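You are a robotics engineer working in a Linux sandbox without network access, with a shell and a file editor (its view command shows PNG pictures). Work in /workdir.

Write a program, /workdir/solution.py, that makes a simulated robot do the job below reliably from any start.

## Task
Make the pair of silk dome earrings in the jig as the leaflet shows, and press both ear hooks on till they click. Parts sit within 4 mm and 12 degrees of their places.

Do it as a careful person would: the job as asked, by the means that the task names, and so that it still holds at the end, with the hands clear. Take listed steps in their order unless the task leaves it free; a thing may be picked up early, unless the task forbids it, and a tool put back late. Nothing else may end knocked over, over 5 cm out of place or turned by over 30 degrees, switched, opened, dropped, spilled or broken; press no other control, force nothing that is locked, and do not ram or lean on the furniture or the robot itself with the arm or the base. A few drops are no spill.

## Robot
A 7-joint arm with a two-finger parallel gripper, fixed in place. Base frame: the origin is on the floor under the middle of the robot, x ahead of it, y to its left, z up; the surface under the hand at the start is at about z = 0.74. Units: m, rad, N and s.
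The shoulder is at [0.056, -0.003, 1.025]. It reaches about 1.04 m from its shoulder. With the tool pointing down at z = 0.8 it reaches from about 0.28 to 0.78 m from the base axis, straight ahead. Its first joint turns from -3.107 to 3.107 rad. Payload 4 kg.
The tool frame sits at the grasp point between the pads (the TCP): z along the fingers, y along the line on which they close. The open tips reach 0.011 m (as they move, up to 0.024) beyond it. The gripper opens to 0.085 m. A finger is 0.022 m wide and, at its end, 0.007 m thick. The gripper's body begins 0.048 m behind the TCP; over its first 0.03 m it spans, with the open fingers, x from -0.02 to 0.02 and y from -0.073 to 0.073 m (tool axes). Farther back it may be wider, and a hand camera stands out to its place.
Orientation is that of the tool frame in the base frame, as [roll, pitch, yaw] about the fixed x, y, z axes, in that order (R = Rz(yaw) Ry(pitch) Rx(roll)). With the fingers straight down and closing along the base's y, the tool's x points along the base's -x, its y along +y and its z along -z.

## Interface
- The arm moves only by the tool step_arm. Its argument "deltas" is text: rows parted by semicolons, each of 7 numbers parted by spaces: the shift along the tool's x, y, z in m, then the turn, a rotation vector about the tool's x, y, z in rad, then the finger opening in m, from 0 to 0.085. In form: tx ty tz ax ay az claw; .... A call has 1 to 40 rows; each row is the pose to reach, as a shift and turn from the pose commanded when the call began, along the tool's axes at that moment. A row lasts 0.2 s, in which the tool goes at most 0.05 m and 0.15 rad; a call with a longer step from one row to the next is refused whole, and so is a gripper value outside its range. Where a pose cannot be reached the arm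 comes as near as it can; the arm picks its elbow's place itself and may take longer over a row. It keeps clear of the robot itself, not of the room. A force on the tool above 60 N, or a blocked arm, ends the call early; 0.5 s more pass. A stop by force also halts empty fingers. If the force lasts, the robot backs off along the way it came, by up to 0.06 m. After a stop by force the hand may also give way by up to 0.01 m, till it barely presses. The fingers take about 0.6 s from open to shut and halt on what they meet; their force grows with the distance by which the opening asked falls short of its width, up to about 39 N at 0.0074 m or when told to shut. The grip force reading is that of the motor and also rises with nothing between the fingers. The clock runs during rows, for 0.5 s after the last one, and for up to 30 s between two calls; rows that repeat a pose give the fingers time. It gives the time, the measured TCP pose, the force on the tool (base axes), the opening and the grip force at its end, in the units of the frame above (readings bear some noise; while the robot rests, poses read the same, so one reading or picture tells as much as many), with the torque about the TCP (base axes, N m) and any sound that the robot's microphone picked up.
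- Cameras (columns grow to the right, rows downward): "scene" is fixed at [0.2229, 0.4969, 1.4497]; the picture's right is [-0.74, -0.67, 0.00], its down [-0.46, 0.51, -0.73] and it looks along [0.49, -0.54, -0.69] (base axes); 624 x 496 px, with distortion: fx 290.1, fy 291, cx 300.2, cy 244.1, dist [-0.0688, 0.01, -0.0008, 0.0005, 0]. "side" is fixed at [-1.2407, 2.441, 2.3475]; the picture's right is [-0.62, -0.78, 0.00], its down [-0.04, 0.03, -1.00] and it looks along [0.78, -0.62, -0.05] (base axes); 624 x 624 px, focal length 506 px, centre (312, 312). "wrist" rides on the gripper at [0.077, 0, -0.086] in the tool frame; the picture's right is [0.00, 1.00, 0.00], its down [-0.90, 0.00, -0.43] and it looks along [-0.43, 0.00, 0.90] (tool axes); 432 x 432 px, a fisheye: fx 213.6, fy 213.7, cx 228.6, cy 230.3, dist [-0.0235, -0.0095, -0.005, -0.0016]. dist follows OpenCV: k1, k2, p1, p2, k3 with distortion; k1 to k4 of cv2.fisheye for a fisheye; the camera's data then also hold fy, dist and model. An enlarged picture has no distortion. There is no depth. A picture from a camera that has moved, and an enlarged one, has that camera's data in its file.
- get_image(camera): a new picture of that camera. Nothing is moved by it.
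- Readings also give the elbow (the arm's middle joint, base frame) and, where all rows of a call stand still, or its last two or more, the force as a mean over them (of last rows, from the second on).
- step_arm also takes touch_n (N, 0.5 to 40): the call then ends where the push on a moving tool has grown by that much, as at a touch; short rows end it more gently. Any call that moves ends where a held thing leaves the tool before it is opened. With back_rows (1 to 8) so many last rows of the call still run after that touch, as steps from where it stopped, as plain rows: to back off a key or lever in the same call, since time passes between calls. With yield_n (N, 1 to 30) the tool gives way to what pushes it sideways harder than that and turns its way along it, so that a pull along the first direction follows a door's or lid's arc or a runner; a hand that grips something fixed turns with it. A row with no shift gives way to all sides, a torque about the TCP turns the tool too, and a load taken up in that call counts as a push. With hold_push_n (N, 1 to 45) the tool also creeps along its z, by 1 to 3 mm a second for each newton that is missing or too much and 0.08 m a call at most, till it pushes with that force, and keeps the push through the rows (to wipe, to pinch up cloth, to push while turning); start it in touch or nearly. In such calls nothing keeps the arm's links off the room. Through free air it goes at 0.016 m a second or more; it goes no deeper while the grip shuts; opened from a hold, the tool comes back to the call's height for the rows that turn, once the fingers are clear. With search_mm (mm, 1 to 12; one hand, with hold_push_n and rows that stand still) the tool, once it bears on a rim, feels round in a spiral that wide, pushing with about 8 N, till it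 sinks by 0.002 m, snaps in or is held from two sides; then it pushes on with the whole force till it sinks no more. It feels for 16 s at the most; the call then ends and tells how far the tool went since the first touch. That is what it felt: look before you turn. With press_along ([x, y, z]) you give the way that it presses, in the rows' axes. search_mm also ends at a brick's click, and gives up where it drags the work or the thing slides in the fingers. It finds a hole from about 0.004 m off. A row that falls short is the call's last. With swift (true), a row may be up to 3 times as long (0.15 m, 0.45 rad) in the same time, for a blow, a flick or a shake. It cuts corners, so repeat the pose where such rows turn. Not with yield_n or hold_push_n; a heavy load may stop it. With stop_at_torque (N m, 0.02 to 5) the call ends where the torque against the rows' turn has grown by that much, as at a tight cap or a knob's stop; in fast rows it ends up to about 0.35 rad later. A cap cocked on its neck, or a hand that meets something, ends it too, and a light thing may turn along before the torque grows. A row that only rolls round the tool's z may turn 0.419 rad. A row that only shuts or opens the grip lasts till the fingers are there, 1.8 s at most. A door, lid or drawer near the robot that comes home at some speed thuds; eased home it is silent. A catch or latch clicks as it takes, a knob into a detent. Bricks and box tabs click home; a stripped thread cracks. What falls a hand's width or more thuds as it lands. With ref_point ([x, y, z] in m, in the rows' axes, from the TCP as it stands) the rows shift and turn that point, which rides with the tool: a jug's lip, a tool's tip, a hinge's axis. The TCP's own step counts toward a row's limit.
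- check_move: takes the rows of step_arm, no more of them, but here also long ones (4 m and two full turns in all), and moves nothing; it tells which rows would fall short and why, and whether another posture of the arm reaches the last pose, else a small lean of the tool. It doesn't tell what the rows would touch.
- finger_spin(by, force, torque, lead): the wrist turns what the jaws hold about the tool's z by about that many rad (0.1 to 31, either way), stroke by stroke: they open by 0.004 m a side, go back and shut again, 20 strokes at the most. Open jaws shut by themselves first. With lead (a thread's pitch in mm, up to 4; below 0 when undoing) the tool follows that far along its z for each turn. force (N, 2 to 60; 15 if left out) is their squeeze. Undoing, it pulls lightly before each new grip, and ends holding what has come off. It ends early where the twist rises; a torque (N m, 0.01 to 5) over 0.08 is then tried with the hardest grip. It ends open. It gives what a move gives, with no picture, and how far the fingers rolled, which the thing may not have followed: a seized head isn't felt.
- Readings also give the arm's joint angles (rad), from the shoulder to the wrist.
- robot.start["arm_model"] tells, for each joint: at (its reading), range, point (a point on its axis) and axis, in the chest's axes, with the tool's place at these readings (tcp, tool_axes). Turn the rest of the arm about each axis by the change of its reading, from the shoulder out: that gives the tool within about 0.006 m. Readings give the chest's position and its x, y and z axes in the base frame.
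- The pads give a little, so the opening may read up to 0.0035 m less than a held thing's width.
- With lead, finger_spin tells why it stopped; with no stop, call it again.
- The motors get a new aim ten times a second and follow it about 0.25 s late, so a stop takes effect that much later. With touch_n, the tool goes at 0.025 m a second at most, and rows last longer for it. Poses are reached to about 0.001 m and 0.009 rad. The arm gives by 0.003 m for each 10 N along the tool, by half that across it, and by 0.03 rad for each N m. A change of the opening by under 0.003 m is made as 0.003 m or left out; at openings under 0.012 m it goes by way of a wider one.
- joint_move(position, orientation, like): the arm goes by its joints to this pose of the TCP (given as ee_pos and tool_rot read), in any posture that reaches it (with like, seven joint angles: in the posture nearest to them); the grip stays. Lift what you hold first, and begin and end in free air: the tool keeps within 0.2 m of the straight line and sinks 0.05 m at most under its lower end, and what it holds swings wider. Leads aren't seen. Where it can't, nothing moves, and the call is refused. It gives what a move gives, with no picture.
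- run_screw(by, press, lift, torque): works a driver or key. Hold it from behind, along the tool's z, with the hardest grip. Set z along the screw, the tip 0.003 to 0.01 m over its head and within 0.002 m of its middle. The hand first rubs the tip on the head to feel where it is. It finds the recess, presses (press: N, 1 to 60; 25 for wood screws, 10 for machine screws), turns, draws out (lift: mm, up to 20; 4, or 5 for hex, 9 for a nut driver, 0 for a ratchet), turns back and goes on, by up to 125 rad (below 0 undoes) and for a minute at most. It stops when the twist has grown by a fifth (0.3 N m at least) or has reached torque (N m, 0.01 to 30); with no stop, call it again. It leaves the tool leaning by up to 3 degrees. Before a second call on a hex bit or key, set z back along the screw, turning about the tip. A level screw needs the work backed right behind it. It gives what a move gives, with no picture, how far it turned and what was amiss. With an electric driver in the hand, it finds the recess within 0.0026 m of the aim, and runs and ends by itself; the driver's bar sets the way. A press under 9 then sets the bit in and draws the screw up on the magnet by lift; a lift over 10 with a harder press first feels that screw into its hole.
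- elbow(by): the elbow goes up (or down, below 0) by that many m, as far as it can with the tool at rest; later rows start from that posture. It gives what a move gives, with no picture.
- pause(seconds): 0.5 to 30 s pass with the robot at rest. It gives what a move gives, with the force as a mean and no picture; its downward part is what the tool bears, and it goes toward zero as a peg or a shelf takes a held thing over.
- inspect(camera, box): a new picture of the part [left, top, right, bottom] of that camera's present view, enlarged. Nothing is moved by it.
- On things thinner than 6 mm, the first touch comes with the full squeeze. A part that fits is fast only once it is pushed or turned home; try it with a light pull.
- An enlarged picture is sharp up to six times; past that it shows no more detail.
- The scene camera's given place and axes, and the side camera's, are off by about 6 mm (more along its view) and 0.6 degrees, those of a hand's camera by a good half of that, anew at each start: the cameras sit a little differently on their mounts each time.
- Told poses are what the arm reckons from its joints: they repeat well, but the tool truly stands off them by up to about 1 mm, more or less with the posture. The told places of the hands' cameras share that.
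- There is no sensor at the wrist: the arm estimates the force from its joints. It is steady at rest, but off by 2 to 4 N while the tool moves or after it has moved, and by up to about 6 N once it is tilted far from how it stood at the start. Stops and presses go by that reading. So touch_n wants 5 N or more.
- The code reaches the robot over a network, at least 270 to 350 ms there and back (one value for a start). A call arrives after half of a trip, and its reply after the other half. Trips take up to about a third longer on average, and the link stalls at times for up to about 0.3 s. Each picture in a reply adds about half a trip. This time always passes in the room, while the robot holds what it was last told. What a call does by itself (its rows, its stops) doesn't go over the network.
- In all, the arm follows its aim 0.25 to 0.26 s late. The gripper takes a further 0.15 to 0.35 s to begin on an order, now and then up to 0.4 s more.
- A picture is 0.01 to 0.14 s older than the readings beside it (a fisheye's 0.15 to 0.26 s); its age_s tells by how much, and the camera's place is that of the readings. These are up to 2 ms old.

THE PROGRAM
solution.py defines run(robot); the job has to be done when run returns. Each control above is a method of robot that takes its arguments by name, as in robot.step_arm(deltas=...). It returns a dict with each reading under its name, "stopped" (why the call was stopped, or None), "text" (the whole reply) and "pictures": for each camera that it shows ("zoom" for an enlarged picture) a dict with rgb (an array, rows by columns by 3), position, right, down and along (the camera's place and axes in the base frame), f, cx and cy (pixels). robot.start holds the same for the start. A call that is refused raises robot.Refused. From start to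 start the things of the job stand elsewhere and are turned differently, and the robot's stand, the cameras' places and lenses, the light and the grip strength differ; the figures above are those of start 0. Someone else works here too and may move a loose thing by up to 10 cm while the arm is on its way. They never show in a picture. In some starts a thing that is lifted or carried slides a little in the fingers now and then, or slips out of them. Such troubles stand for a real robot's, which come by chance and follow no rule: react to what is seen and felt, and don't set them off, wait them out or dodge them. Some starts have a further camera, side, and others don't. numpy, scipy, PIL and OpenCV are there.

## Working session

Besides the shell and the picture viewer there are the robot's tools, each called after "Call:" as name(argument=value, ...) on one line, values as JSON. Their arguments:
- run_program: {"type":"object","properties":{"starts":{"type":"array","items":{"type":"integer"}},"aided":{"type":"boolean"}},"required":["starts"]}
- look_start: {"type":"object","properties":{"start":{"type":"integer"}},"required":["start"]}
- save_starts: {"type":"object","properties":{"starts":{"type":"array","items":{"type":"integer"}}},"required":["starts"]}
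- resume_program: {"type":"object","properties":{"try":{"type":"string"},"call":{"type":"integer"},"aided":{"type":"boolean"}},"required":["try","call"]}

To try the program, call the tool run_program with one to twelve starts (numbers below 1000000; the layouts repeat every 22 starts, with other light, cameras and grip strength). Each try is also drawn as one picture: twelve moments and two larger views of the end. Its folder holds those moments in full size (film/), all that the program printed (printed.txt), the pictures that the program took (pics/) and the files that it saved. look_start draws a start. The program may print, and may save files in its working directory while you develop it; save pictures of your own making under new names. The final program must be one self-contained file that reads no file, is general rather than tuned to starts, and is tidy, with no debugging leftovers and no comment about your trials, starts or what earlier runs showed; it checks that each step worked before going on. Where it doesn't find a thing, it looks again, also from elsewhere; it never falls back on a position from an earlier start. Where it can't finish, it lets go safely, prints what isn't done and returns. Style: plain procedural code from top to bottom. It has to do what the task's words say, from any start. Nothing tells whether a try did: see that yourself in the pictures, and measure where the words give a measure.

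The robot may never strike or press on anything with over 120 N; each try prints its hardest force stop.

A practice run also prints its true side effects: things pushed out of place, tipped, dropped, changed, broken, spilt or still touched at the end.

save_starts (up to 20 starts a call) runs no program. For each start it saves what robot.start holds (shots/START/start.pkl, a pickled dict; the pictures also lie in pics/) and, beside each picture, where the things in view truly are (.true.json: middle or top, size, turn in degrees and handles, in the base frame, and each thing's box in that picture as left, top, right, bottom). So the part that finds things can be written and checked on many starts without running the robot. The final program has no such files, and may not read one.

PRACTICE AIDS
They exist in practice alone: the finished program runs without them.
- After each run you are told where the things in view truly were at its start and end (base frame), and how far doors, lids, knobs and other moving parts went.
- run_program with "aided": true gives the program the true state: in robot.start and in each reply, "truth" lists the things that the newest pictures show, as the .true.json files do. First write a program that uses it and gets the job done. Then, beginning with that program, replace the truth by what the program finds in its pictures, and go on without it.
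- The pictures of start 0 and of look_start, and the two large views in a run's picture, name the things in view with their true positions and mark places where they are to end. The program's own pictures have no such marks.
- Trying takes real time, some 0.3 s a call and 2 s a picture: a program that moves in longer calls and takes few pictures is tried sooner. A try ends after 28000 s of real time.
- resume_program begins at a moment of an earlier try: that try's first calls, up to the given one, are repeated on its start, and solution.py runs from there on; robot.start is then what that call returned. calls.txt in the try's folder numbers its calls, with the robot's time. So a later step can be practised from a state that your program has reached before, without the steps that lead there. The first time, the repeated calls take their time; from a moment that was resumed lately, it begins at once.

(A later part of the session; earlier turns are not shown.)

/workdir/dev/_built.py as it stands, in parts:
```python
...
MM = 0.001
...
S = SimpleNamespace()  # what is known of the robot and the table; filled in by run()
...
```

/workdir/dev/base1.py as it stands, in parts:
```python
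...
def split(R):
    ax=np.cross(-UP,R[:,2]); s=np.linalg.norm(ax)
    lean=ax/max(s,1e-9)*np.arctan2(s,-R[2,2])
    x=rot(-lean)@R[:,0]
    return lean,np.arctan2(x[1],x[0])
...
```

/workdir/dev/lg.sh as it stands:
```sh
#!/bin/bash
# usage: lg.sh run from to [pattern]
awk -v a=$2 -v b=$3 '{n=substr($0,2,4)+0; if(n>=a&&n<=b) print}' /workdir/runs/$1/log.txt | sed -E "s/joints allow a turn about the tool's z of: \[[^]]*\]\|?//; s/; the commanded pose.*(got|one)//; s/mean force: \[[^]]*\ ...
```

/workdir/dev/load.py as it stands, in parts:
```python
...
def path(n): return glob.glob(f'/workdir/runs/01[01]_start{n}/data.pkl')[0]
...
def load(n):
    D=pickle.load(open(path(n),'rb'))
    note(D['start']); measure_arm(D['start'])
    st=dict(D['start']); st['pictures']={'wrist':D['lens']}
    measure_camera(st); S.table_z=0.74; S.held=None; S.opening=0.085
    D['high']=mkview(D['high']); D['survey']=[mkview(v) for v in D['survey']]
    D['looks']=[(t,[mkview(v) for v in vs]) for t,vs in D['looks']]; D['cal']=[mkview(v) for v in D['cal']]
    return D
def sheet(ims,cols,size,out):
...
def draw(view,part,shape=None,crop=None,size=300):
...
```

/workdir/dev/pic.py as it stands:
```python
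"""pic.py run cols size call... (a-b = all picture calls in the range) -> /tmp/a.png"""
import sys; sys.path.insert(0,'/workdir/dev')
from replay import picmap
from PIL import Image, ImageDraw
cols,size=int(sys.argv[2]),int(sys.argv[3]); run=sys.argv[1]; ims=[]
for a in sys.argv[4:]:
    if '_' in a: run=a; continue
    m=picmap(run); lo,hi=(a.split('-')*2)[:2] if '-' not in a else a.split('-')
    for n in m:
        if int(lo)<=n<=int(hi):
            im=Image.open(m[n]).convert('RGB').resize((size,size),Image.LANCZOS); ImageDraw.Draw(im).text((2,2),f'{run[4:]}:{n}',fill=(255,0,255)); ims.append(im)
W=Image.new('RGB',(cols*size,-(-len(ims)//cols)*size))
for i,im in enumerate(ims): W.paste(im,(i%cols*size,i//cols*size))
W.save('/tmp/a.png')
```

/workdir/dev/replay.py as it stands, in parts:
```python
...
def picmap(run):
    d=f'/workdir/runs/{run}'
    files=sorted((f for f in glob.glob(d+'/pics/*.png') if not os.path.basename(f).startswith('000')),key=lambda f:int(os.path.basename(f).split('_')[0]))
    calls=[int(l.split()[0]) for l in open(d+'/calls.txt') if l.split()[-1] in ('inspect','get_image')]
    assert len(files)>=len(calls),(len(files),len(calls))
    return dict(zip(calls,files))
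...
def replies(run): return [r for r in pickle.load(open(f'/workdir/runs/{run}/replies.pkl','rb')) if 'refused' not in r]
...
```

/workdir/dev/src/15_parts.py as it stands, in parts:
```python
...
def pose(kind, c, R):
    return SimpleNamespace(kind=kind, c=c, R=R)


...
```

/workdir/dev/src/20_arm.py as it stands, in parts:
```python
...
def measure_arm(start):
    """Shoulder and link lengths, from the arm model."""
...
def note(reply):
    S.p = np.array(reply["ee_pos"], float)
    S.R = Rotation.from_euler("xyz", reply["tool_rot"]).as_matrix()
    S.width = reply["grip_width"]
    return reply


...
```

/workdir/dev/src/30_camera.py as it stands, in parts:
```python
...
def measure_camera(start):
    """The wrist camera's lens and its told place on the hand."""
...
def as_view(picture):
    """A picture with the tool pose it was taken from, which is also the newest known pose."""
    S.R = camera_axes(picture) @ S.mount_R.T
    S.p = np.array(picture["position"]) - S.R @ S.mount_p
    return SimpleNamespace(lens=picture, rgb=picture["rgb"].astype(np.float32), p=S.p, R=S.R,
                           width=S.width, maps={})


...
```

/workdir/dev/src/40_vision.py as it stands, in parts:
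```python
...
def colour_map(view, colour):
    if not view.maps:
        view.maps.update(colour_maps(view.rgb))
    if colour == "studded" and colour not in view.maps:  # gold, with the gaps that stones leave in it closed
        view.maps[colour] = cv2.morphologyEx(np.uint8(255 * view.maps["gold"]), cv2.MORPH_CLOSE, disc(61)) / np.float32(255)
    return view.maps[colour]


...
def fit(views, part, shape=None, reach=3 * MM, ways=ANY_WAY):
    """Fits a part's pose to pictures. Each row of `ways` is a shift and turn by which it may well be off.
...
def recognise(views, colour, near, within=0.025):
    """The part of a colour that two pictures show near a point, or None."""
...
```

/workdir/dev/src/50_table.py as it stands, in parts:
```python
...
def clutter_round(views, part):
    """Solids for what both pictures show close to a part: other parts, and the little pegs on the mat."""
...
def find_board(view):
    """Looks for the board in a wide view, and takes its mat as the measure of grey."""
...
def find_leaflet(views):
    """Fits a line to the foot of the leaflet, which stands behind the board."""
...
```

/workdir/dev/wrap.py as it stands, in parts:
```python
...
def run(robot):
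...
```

View /tmp/a.png

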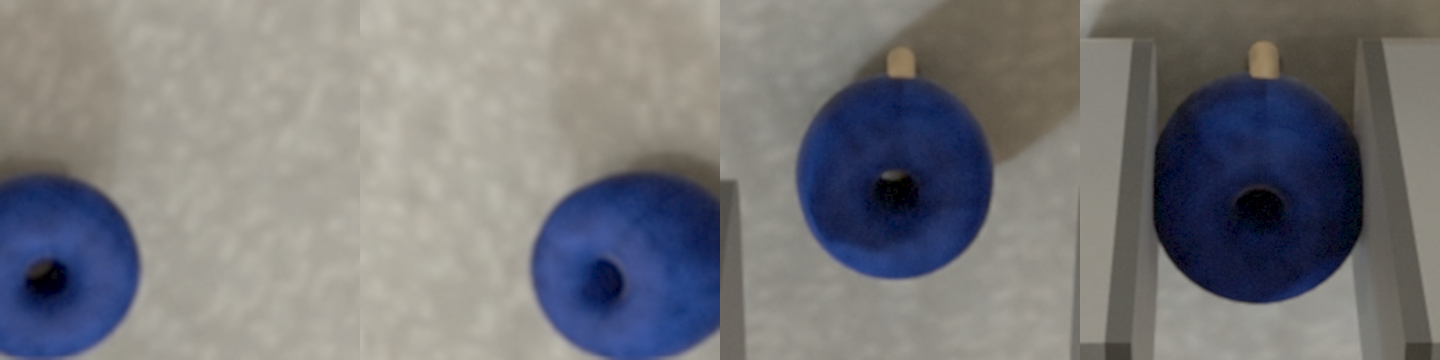

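```bash
cd /workdir && W=170 dev/lg.sh 012_start2 150 200 "!!|take_hold|look_at|look_in|\*|survey|grasp"; echo ....;  W=170 dev/lg.sh 012_start2 415 625 "!!|take_hold|look_at|look_in|\*|survey ->|grasp|set_down" | head -70; python dev/pic.py 012_start1 5 300 420-433
```

```text
150 look_at -> pin(549.0,211.5,750.7) tilt0.3 ax-95 x-5 m0.93 err(-1.0,1.3,-0.3) Ttilt0 Tyaw-90.0 table 0.7397 clutter 7 
150 plan_grasp -> grasp p(549.0,211.3,793.8) lean0 side-5 held(0.0,-0.0,43.1) slant-0 cost-0.43  
158 * step_arm {'touch_n': 6} (549.0,211.9,794.3) F [-1.6, -0.9, 2.0] w16.7 
159 => take_hold -> None (0.2,0.0,44.0) slant-0.1 m0.00 w8.0 room pin(549.3,212.2,750.7) tilt0.4 ax-95 x-5 err(-0.8,1.0,-0.3) Ttilt1 Tyaw-89.0 
160 look_in_hand() -> 0.0006 (0.8,0.2,44.0) slant0.1 m0.73 w8.0 room pin(549.3,212.9,750.4) tilt0.5 ax-59 x-5 err(-0.5,1.7,-0.6) Ttilt1 Tyaw-89.0 
161 !! fetch: Setback the pin slipped out
163 survey()
175 => survey -> None hook(683.0,220.1,757.3) spacer(722.5,-46.3,751.2) spacer(732.4,68.6,751.1) hook(740.8,-136.6,757.1) teal(671.5,259.5,758.7) teal(671.5,39.0,758.7) b
179 look_at -> pin(549.5,211.9,751.0) tilt0.4 ax-92 x-70 m0.90 err(-0.5,1.7,-0.0) Ttilt0 Tyaw-78.0 table 0.7400 clutter 5 
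179 plan_grasp -> grasp p(549.5,211.6,794.1) lean0 side-2 held(-0.0,-0.0,43.1) slant0 cost-0.43  
187 * step_arm {'touch_n': 6} (549.7,211.8,794.1) F [-2.6, -2.4, 3.0] w16.7 
188 => take_hold -> None (-0.7,-0.0,43.2) slant0.2 m0.00 w7.6 room pin(549.3,211.8,751.0) tilt0.5 ax-92 x-70 err(-0.7,0.5,-0.0) Ttilt0 Tyaw-78.0 
189 look_in_hand() -> 0.0014 (0.7,0.4,43.2) slant0.3 m0.83 w7.6 room pin(549.8,212.3,751.2) tilt0.5 ax-78 x-70 err(-0.1,2.0,0.2) Ttilt0 Tyaw-78.0 
197 look_in_hand() -> 0.0002 (0.6,0.5,43.2) slant0.4 m0.86 w7.6 room pin(473.5,45.3,810.8) tilt1.4 ax14 x-56 err(0.3,1.5,-0.3) Ttilt1 Tyaw-65.0 
199 look_in_hand() -> 0.0004 (0.9,0.5,42.9) slant-0.4 m0.88 w7.6 room pin(442.7,138.3,769.6) tilt0.3 ax-81 x-56 err(-0.2,1.1,0.6) Ttilt1 Tyaw-65.0 
200 * step_arm {'touch_n': 6} (442.6,137.7,795.4) F [-1.4, -1.4, 1.0] w7.6 stopped in row 11: TOUCH
....
415 set_down((443.4,-62.2,739.8), M)
418 * step_arm {'touch_n': 6} (443.9,-61.8,765.7) F [-2.5, 0.9, 1.1] w13.1 stopped in row 10: TOUCH
420 => set_down -> hook(444.1,-56.1,745.9) tilt92.6 ax-100 x-8 err(1.9,0.5,-1.6) Ttilt90 Tyaw-10.0  
424 look_at -> hook(442.3,-55.3,745.6) tilt89.4 ax-100 x-10 m0.91 err(0.2,1.1,-0.8) Ttilt90 Tyaw-10.0 table 0.7393 clutter 0 
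424 plan_grasp -> grasp p(440.0,-68.6,766.2) lean39 side-100 held(2.8,0.0,24.5) slant50 cost1.55  
429 * step_arm {'touch_n': 6} (440.2,-67.6,766.4) F [-1.6, -2.0, -1.2] w22.4 
430 => take_hold -> None (3.0,-0.0,24.5) slant50.1 m0.00 w12.7 room hook(442.6,-54.8,746.0) tilt89.4 ax-100 x-10 err(1.5,1.6,-0.4) Ttilt90 Tyaw-10.0 
431 look_in_hand() -> 0.0014 (2.9,0.8,23.4) slant62.0 m0.71 w12.7 room hook(441.7,-55.1,747.0) tilt101.3 ax-99 x-6 err(0.9,1.7,-2.3) Ttilt90 Tyaw-10.0 
432 !! put_on: Setback there is no way to put the hook on
433 set_down((443.4,-62.2,739.3), M)
435 * step_arm {'touch_n': 6} (443.1,-68.5,767.0) F [-0.9, -1.4, 0.5] w12.7 stopped in row 10: TOUCH
437 => set_down -> hook(444.6,-56.0,747.0) tilt101.2 ax-100 x-7 err(0.6,1.8,-2.2) Ttilt90 Tyaw-11.0  
450 => survey -> None hook(740.8,-136.6,757.1) hook(444.6,-56.0,747.0) 
458 look_at -> hook(443.1,-57.6,741.8) tilt44.4 ax-82 x10 m0.73 err(3.0,4.6,6.2) Ttilt90 Tyaw-11.0 table 0.7400 clutter 0 
458 plan_grasp -> grasp p(443.7,-61.7,765.8) lean1 side-82 held(-4.4,-0.0,24.0) slant45 cost0.56  
463 * step_arm {'touch_n': 6} (443.2,-60.4,766.0) F [-0.3, -0.2, 0.5] w22.4 
464 => take_hold -> None (-4.0,-0.0,24.3) slant45.2 m0.00 w12.7 room hook(442.7,-56.7,741.7) tilt44.4 ax-82 x10 err(-0.4,4.5,6.2) Ttilt89 Tyaw9.0 
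465 look_in_hand() -> 0.0028 (-3.8,1.2,21.8) slant71.6 m0.61 w12.7 room hook(441.6,-56.2,744.4) tilt70.9 ax-79 x14 err(-0.4,1.7,3.4) Ttilt89 Tyaw9.0 
466 !! put_on: Setback there is no way to put the hook on
467 set_down((443.4,-62.2,740.0), M)
469 * step_arm {'touch_n': 6} (445.3,-59.2,765.7) F [-2.9, -0.7, 2.9] w12.7 stopped in row 10: TOUCH
471 => set_down -> hook(444.9,-55.5,743.9) tilt71.0 ax-100 x-6 err(0.0,0.9,2.9) Ttilt90 Tyaw-10.0  
484 => survey -> None hook(740.8,-136.6,757.1) hook(444.9,-55.5,743.9) 
492 look_at -> hook(443.6,-56.0,741.8) tilt51.1 ax-86 x63 m0.73 err(1.0,3.7,6.0) Ttilt90 Tyaw-10.0 table 0.7395 clutter 0 
492 plan_grasp -> grasp p(444.0,-61.1,765.3) lean1 side-86 held(-4.7,0.0,23.6) slant50 cost0.65  
497 * step_arm {'touch_n': 6} (443.4,-62.4,765.0) F [-2.6, -0.1, 0.2] w22.0 
498 => take_hold -> None (-5.3,-0.0,24.9) slant49.7 m0.00 w13.1 room hook(443.6,-56.8,741.8) tilt51.1 ax-86 x62 err(-0.0,2.9,6.0) Ttilt95 Tyaw8.0 
499 look_in_hand() -> 0.0025 (-7.4,-0.2,23.5) slant64.9 m0.51 w13.1 room hook(444.0,-54.0,743.2) tilt66.2 ax-87 x37 err(0.5,3.3,4.2) Ttilt95 Tyaw8.0 
507 look_in_hand() -> 0.0016 (-7.8,0.5,22.2) slant80.0 m0.53 w13.1 room hook(505.8,89.6,816.5) tilt80.2 ax-87 x21 err(-0.7,2.7,2.3) Ttilt94 Tyaw7.0 
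507 !! put_on: Setback there is no free way
508 set_down((443.4,-62.2,739.5), M)
510 * step_arm {'touch_n': 6} (443.4,-64.0,766.2) F [-1.9, -0.6, 1.5] w13.1 stopped in row 10: TOUCH
512 => set_down -> hook(444.2,-56.2,744.0) tilt80.1 ax-100 x8 err(0.6,1.9,1.8) Ttilt90 Tyaw-9.0  
525 => survey -> None hook(740.8,-136.6,757.1) hook(444.2,-56.2,744.0) 
533 look_at -> hook(441.5,-57.1,741.8) tilt51.7 ax-85 x7 m0.71 err(2.0,3.8,4.8) Ttilt90 Tyaw-9.0 table 0.7394 clutter 0 
533 plan_grasp -> grasp p(442.0,-62.5,765.2) lean2 side-85 held(-4.7,0.0,23.6) slant50 cost0.66  
538 * step_arm {'touch_n': 6} (441.4,-63.9,765.6) F [0.4, -1.1, 1.8] w22.0 
539 => take_hold -> None (-5.2,0.0,23.5) slant50.0 m0.00 w14.4 room hook(440.8,-58.0,741.8) tilt51.7 ax-84 x7 err(2.3,1.8,3.8) Ttilt89 Tyaw-4.0 
540 look_in_hand() -> 0.0049 (-8.2,-0.3,19.6) slant87.6 m0.58 w14.4 room hook(441.0,-54.1,745.7) tilt89.4 ax-94 x-4 err(0.4,2.3,-1.8) Ttilt89 Tyaw-4.0 
548 look_in_hand() -> 0.0009 (-8.4,-0.3,18.7) slant88.4 m0.57 w14.4 room hook(507.2,90.0,820.9) tilt88.5 ax-94 x-5 err(-0.4,2.4,-1.4) Ttilt86 Tyaw-5.0 
553 look_in_hand() -> 0.0010 (-9.3,-0.2,19.1) slant84.1 m0.65 w14.1 room hook(441.3,57.3,821.7) tilt4.0 ax-122 x125 err(1.9,2.7,-1.8) Ttilt5 Tyaw124.0 
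555 look_in_hand() -> 0.0001 (-9.3,-0.2,19.0) slant85.1 m0.64 w14.1 room hook(441.2,57.4,823.5) tilt0.8 ax26 x126 err(2.5,2.7,-2.0) Ttilt2 Tyaw124.0 
557 look_in_hand() -> 0.0009 (-10.1,-0.2,18.5) slant88.8 m0.66 w14.1 room hook(442.3,57.9,823.2) tilt3.8 ax56 x126 err(3.0,3.9,-2.4) Ttilt2 Tyaw124.0 
558 * step_arm {'touch_n': 6} (431.9,44.1,825.7) F [-1.7, -4.0, 0.0] w14.1 stopped in row 8: TOUCH
559 !! put_on: Setback there is no way to put the hook on
560 set_down((443.4,-62.2,739.4), M)
560 !! set_down: Setback there is no free way
561 set_down((443.4,-62.2,739.4), M)
561 !! set_down: Setback there is no free way
562 set_down((443.4,-62.2,739.4), M)
562 !! set_down: Setback there is no free way
575 look_at -> hook(740.4,-136.3,757.0) tilt89.3 ax25 x115 m0.94 err(-0.1,2.1,-0.4) Ttilt90 Tyaw115.0 table 0.7398 clutter 0 
575 plan_grasp -> None  
575 plan_grasp -> grasp p(745.8,-133.8,776.6) lean1 side25 held(-6.2,-0.0,19.6) slant90 cost0.05  
580 * step_arm {'touch_n': 6} (746.8,-133.4,776.0) F [-0.2, -1.8, 1.3] w22.8 
581 => take_hold -> None (-7.4,0.0,19.4) slant89.8 m0.00 w13.1 room hook(740.4,-136.4,757.0) tilt89.3 ax25 x115 err(-1.1,1.0,-0.4) Ttilt90 Tyaw111.0 
582 look_in_hand() -> 0.0023 (-5.4,0.5,18.4) slant98.6 m0.68 w13.1 room hook(741.4,-135.2,758.0) tilt98.1 ax24 x120 err(-0.1,1.7,-1.9) Ttilt90 Tyaw111.0 
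583 set_down((443.4,-62.2,739.8), M)
584 * step_arm {} (586.1,-94.9,806.7) F [-0.6, -0.1, 0.3] w0.0 stopped in row 9: the held thing left the tool
584 !! set_down: Setback the hook slipped out
598 => survey -> None gold(607.0,-105.0,758.8) gold(724.0,-213.0,758.8) gold(724.0,-196.5,758.8) 
602 look_at -> hook(613.2,-105.7,757.1) tilt91.1 ax-178 x-91 m0.92 err(-0.3,1.2,-0.8) Ttilt90 Tyaw-88.0 table 0.7397 clutter 1 
602 plan_grasp -> None  
602 plan_grasp -> None  
602 !! fetch: Setback the hook cannot be gripped
616 => survey -> None hook(613.2,-105.7,757.1) gold(724.0,-213.0,758.7) gold(724.0,-198.0,758.7) 
620 look_at -> hook(613.5,-105.9,757.4) tilt91.2 ax-178 x-91 m0.93 err(-0.0,1.1,-0.5) Ttilt90 Tyaw-88.0 table 0.7399 clutter 1 
620 plan_grasp -> None  
620 plan_grasp -> None  
620 !! fetch: Setback the hook cannot be gripped
```

View /tmp/a.png

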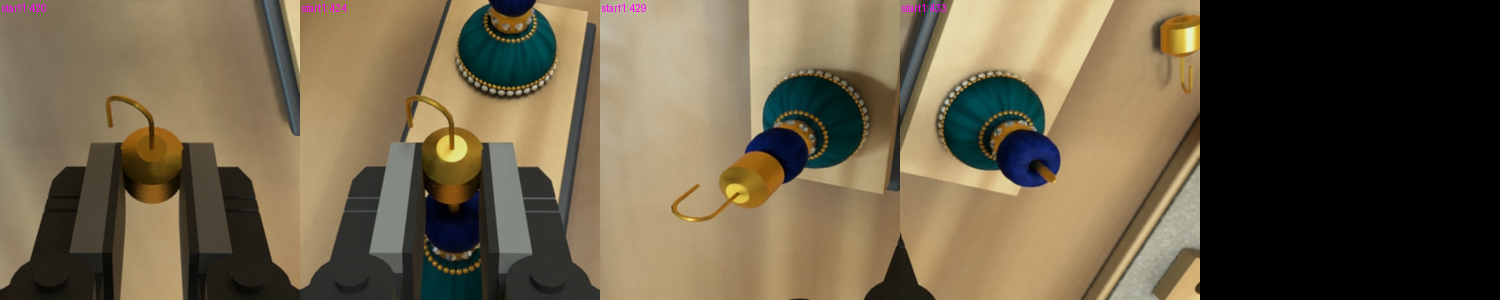

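```bash
cd /workdir && cat > dev/views.py <<'E'
"""Rebuilds views from a run's saved pictures, for the current sources."""
import sys, json, re; sys.path.insert(0,'/workdir/dev')
from load import *
from replay import picmap
def setup(run):
    d=f'/workdir/runs/{run}'; n=int(run.split('start')[1])
    j=json.load(open(d+'/pics/000_wrist.json')); j['rgb']=np.array(Image.open(d+'/pics/000_wrist.png').convert('RGB'))
    if os.path.exists(d+'/replies.pkl'): st=pickle.load(open(d+'/replies.pkl','rb'))[0]
    else: st=pickle.load(open(f'/workdir/shots/{n}/start.pkl','rb'))
    st=dict(st); st['pictures']={'wrist':j}; note(st); measure_arm(st); measure_camera(st)
    vars(S).update(table_z=0.74, cast=np.zeros(2), opening=0.085, held=None, board=None, leaflet=None, jig=None, calibrated=True, loose=[], stands=[], clutter=[], bumps=[], stations=[])
    S.map=picmap(run)
    m=re.search(r'calibrate -> None \[([^\]]*)\]',open(d+'/log.txt').read())
    if m: S.mount_error=np.array([float(x) for x in m.group(1).split()])/1000
    v=getview(min(S.map)); find_board(v); find_board(v); find_leaflet([v])
def getview(n):
    n=min(S.map,key=lambda k:abs(k-n)); j=json.load(open(S.map[n][:-3]+'json')); j['rgb']=np.array(Image.open(S.map[n]).convert('RGB')); return as_view(j)
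E
python - <<'E'
import sys; sys.path.insert(0,'/workdir/dev')
from views import *
setup('012_start2'); print(S.cast,[n for n in S.map if 420<n<470])
ims=[]
for n in (422,431,456,458,582):
    v=getview(n); ims+=[v.rgb]
for n in (422,431,456,458,582):
    v=getview(n); ims+=[255*colour_map(v,'gold')]
sheet(ims,5,320,'/tmp/a.png')
E
```

```text
[0.066 0.23 ] [422, 424, 427, 431, 440, 442, 444, 446, 448, 450, 452, 454, 456, 458, 461, 465]
```

View /tmp/a.png

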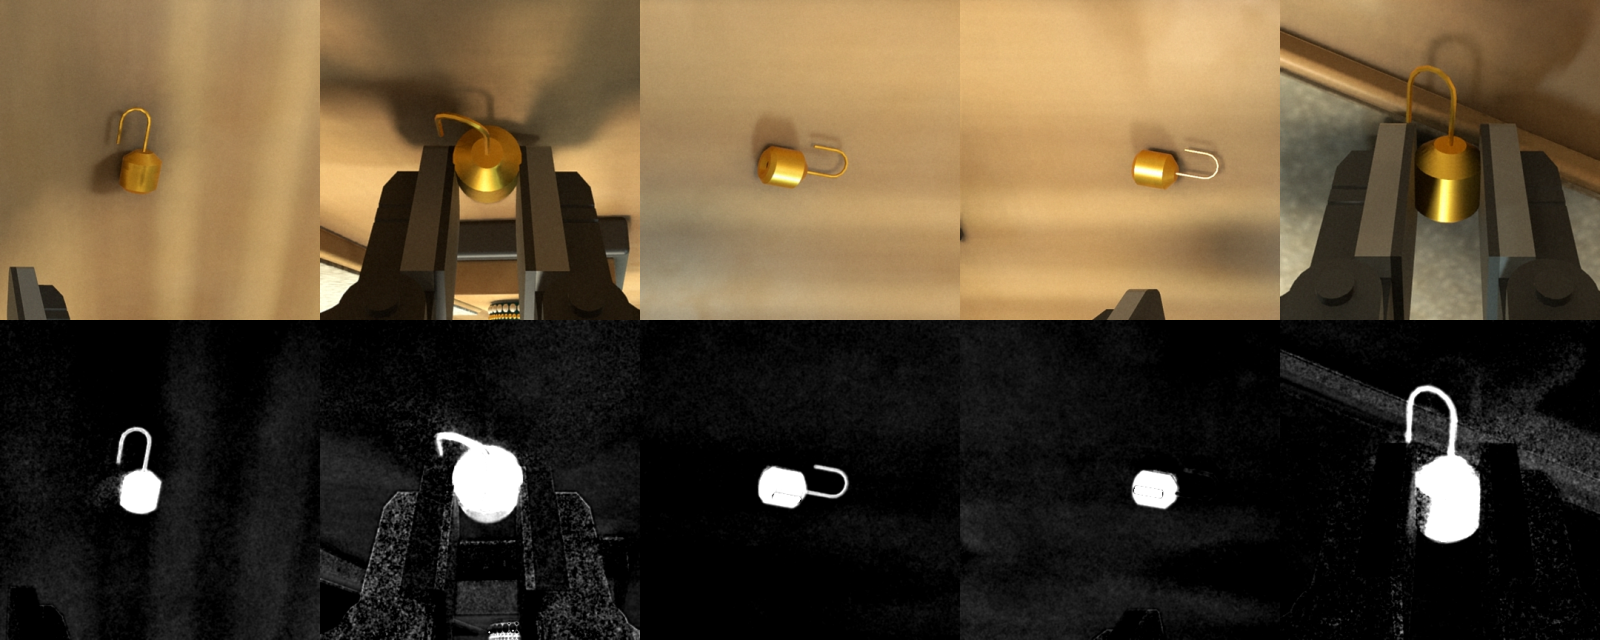

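```bash
cd /workdir && python - <<'E'
import sys; sys.path.insert(0,'/workdir/dev')
from views import *
ims=[]
def heldpose(c,slant,flip):
    s=np.radians(slant); z=np.array([np.sin(s),0,-np.cos(s)]); x=np.array([0,flip,0.]); return pose('hook',MM*np.array(c),np.column_stack([x,np.cross(z,x),z]))
for run,n,c,sl in (('012_start2',431,(3,0,24.5),50.1),('012_start2',582,(-7.4,0,19.4),89.8),('012_start1',412,(2,0,24.1),57.4),('012_start1',424,(2,0,24.1),57.4)):
    setup(run); v=getview(n); v.p=np.zeros(3); v.R=np.eye(3)
    h=heldpose(c,sl,-1)
    ims.append(draw(v,h,size=400,crop=0.02))
    f=fit([v],h,reach=2*MM,ways=[[0.01,0,0,0,0,0],[0,0.002,0,0,0,0],[0,0,0,0,0.3,0],np.r_[0,0,0,h.R[:,2]]])
    ims.append(draw(v,f,size=400,crop=0.02)); print(f.c*1000,np.degrees(np.arctan2(f.R[0,2],-f.R[2,2])),f.R[:,0],f.match)
sheet(ims[::2]+ims[1::2],4,400,'/tmp/a.png')
E
```

```text
[ 2.938  0.868 23.416] 61.662531749773365 [-0.043 -0.997 -0.063] 0.6796415690669363
[-5.331  0.622 18.344] 99.15016974221862 [-0.015 -0.981  0.195] 0.7019381728497717
[ 0.846  0.291 23.217] 66.23502376078218 [ 0.002 -1.     0.003] 0.7430158738058948
[ 1.077  0.32  24.115] 57.23790864911533 [ 0.242 -0.894  0.378] 0.742348402387349
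```

View /tmp/a.png

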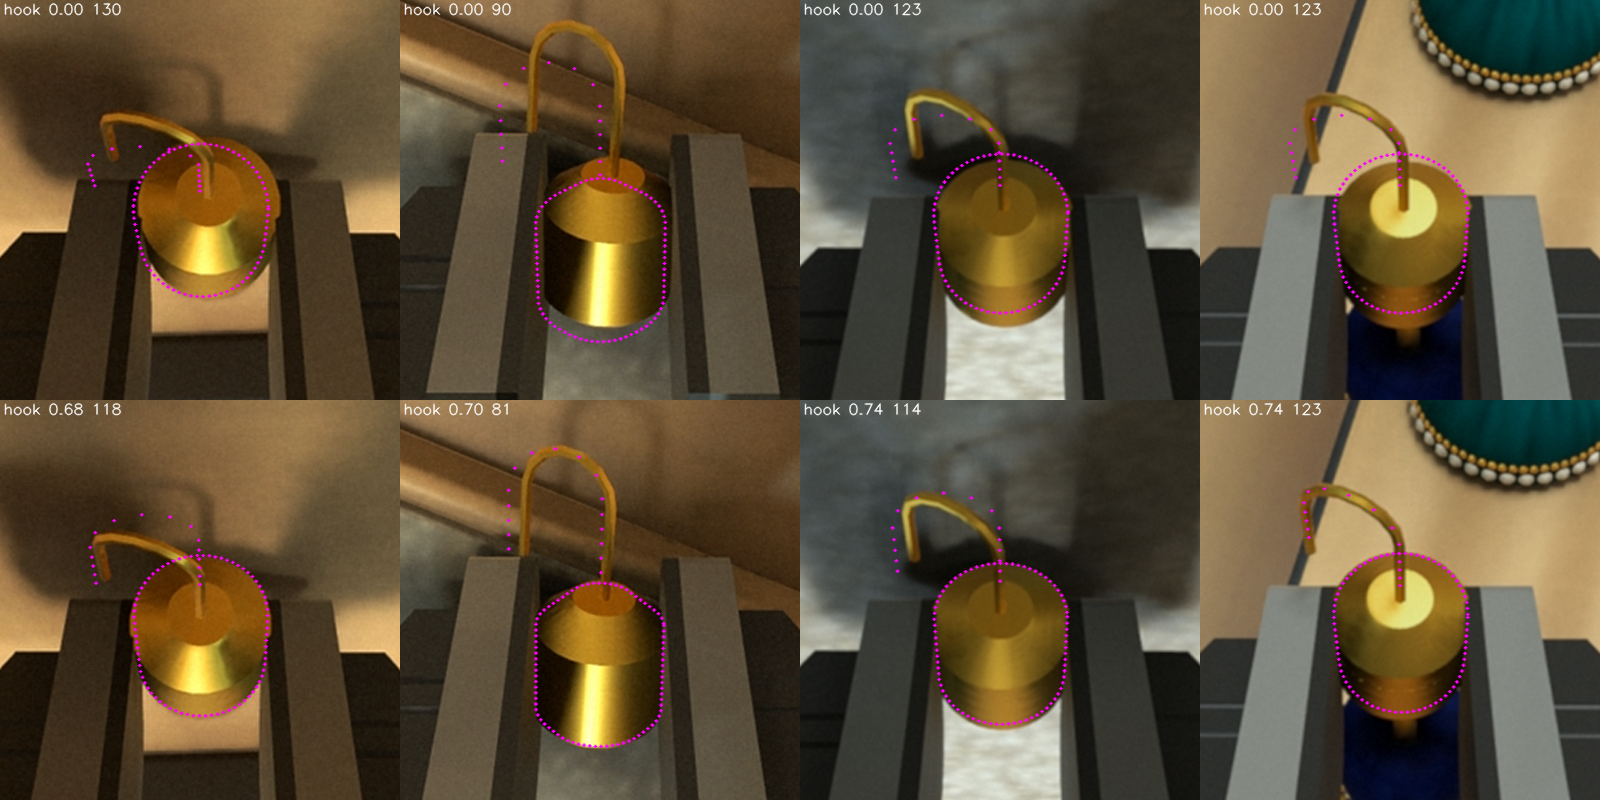

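```bash
cd /workdir && python - <<'E'
import sys; sys.path.insert(0,'/workdir/dev')
from views import *
for n in range(12):
    D=pickle.load(open(path(n),'rb')); out=[]; seen=[]
    for t in D['truth']:
        c=np.array(t['centre'])
        if any(np.linalg.norm(c-s)<0.005 for s in seen) or 'leaflet' in t['name']: continue
        seen.append(c); nm=t['name'].split()[-1]
        if nm in('hook','jig','board') or t['tilt']>2 or t['foot_top_z'][0]<0.747: out.append(f"{nm}({c[0]:.2f},{c[1]:.2f},{c[2]:.3f})t{t['tilt']}y{t['yaw']:.0f}")
    print(n,' '.join(sorted(out)))
setup('012_start2'); vs=[getview(600),getview(602)]
h=recognise(vs,'gold',np.array([0.607,-0.105,0.758])); cl=clutter_round(vs,h); print(h.c,[c[:6] for c in cl])
sheet([draw(v,h,crop=0.025,size=350) for v in vs],2,350,'/tmp/a.png')
E
for r in 1 2 4; do dev/lg.sh 012_start$r 0 420 "look_in_hand\(\) -> 0.00[1-9]" | cut -c1-150; done
```

```text
0 board(0.69,-0.03,0.749)t0y-90 hook(0.71,0.08,0.757)t90y119 hook(0.74,-0.17,0.757)t90y29 jig(0.56,-0.01,0.761)t7y22
1 board(0.64,0.03,0.749)t0y-90 board(0.69,0.03,0.461)t0y-90 hook(0.68,0.01,0.757)t90y163 hook(0.76,0.02,0.750)t72y-90 jig(0.52,-0.01,0.762)t0y-179
2 board(0.64,0.07,0.749)t0y-90 hook(0.70,0.21,0.757)t90y60 hook(0.75,-0.13,0.757)t90y115 jig(0.52,0.11,0.762)t8y145
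3 board(0.69,-0.03,0.749)t0y-90 board(0.74,-0.03,0.461)t0y-90 hook(0.78,0.06,0.757)t90y105 hook(0.79,-0.05,0.757)t90y60 jig(0.56,-0.03,0.761)t8y-126 spacer(0.83,0.17,0.744)t180y-70
4 bead(0.61,-0.12,0.758)t5y114 board(0.58,0.07,0.749)t0y-90 hook(0.56,-0.07,0.757)t90y-140 hook(0.61,0.15,0.757)t90y-125 jig(0.49,0.04,0.762)t0y-121
5 board(0.64,-0.07,0.749)t0y-90 hook(0.68,-0.10,0.757)t90y-29 hook(0.74,0.10,0.757)t90y74 jig(0.54,-0.10,0.762)t0y50
6 board(0.69,0.03,0.749)t0y-90 hook(0.78,0.09,0.757)t90y44 hook(0.80,0.04,0.757)t90y87 jig(0.59,0.02,0.762)t0y17
7 board(0.69,-0.07,0.749)t0y-90 hook(0.75,-0.13,0.757)t90y-19 hook(0.82,-0.14,0.754)t0y-135 jig(0.63,-0.09,0.762)t0y87
8 board(0.64,0.03,0.749)t0y-90 hook(0.73,0.14,0.757)t90y5 hook(0.77,-0.13,0.748)t90y39 jig(0.51,0.05,0.761)t15y85
9 board(0.69,-0.12,0.749)t0y-90 board(0.74,-0.12,0.461)t0y-90 hook(0.67,-0.11,0.757)t90y-14 hook(0.77,0.05,0.757)t90y-77 jig(0.57,-0.20,0.762)t0y-180
10 board(0.64,-0.03,0.749)t0y-90 board(0.69,-0.03,0.461)t0y-90 hook(0.67,-0.05,0.757)t90y-111 hook(0.73,-0.10,0.757)t90y-78 jig(0.72,-0.29,0.760)t15y-2
11 bead(0.77,0.06,0.748)t96y95 board(0.64,0.03,0.749)t0y-90 hook(0.67,-0.10,0.757)t90y-140 hook(0.72,-0.12,0.757)t90y141 jig(0.53,0.08,0.762)t0y-176
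[ 0.613 -0.106  0.757] [array([ 0.605, -0.118,  0.754,  0.001,  0.   ,  0.003])]
412 look_in_hand() -> 0.0014 (0.6,0.3,24.0) slant58.5 m0.71 w12.9 room hook(672.8,-5.7,757.9) tilt90.7 ax73 x163 err(-0.2,-0.4,-1.0) Ttilt90 Tyaw164.0
189 look_in_hand() -> 0.0014 (0.7,0.4,43.2) slant0.3 m0.83 w7.6 room pin(549.8,212.3,751.2) tilt0.5 ax-78 x-70 err(-0.1,2.0,0.2) Ttilt0 Tyaw-78.0 
253 look_in_hand() -> 0.0018 (2.1,0.5,24.4) slant-4.3 m0.57 w30.0 room dome(671.4,38.5,751.7) tilt3.8 ax-169 x88 err(-0.3,1.4,-0.2) Ttilt2 Tyaw31.0 
260 look_in_hand() -> 0.0014 (1.1,0.3,23.4) slant1.1 m0.71 w30.0 room dome(404.9,196.2,816.9) tilt5.2 ax15 x93 err(-0.2,1.5,1.0) Ttilt4 Tyaw35.0 
289 look_in_hand() -> 0.0011 (0.9,0.7,25.8) slant0.1 m0.76 w14.1 room spacer(722.4,-46.1,750.7) tilt0.1 ax178 x-0 err(-0.6,0.9,-0.3) Ttilt0 Tyaw155.0 
320 look_in_hand() -> 0.0013 (1.2,0.7,25.7) slant-0.2 m0.81 w13.7 room spacer(732.7,69.4,751.5) tilt0.3 ax-170 x0 err(-0.3,1.4,0.5) Ttilt0 Tyaw-45.0 
74 look_in_hand() -> 0.0013 (-1.6,-0.0,43.3) slant1.0 m0.65 w8.0 room pin(501.0,210.5,750.8) tilt1.0 ax-104 x84 err(0.9,-0.0,-0.2) Ttilt0 Tyaw-91.0 
127 look_in_hand() -> 0.0013 (-1.3,-0.4,43.0) slant-0.3 m0.69 w8.0 room pin(501.2,-59.7,750.3) tilt0.6 ax-159 x-13 err(0.9,0.2,-0.7) Ttilt1 Tyaw-90.0 
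165 look_in_hand() -> 0.0024 (-2.7,-0.1,23.9) slant3.6 m0.70 w30.0 room dome(663.5,146.8,750.4) tilt3.4 ax14 x-163 err(0.1,-1.1,-1.4) Ttilt2 Tyaw-26.0
205 look_in_hand() -> 0.0017 (-1.8,-0.1,24.0) slant1.6 m0.68 w30.0 room dome(687.3,-125.8,750.7) tilt1.6 ax-18 x180 err(0.5,0.1,-0.1) Ttilt1 Tyaw-43.0
290 look_in_hand() -> 0.0015 (-1.8,0.0,26.3) slant-0.4 m0.72 w13.7 room spacer(657.5,13.4,750.2) tilt0.5 ax168 x0 err(0.5,0.4,-0.8) Ttilt0 Tyaw-151.0 
320 look_in_hand() -> 0.0010 (-2.8,0.0,25.0) slant15.1 m0.83 w16.7 room bead(612.0,-128.4,751.4) tilt15.5 ax67 x8 err(0.8,-0.6,-0.9) Ttilt16 Tyaw109.0
```

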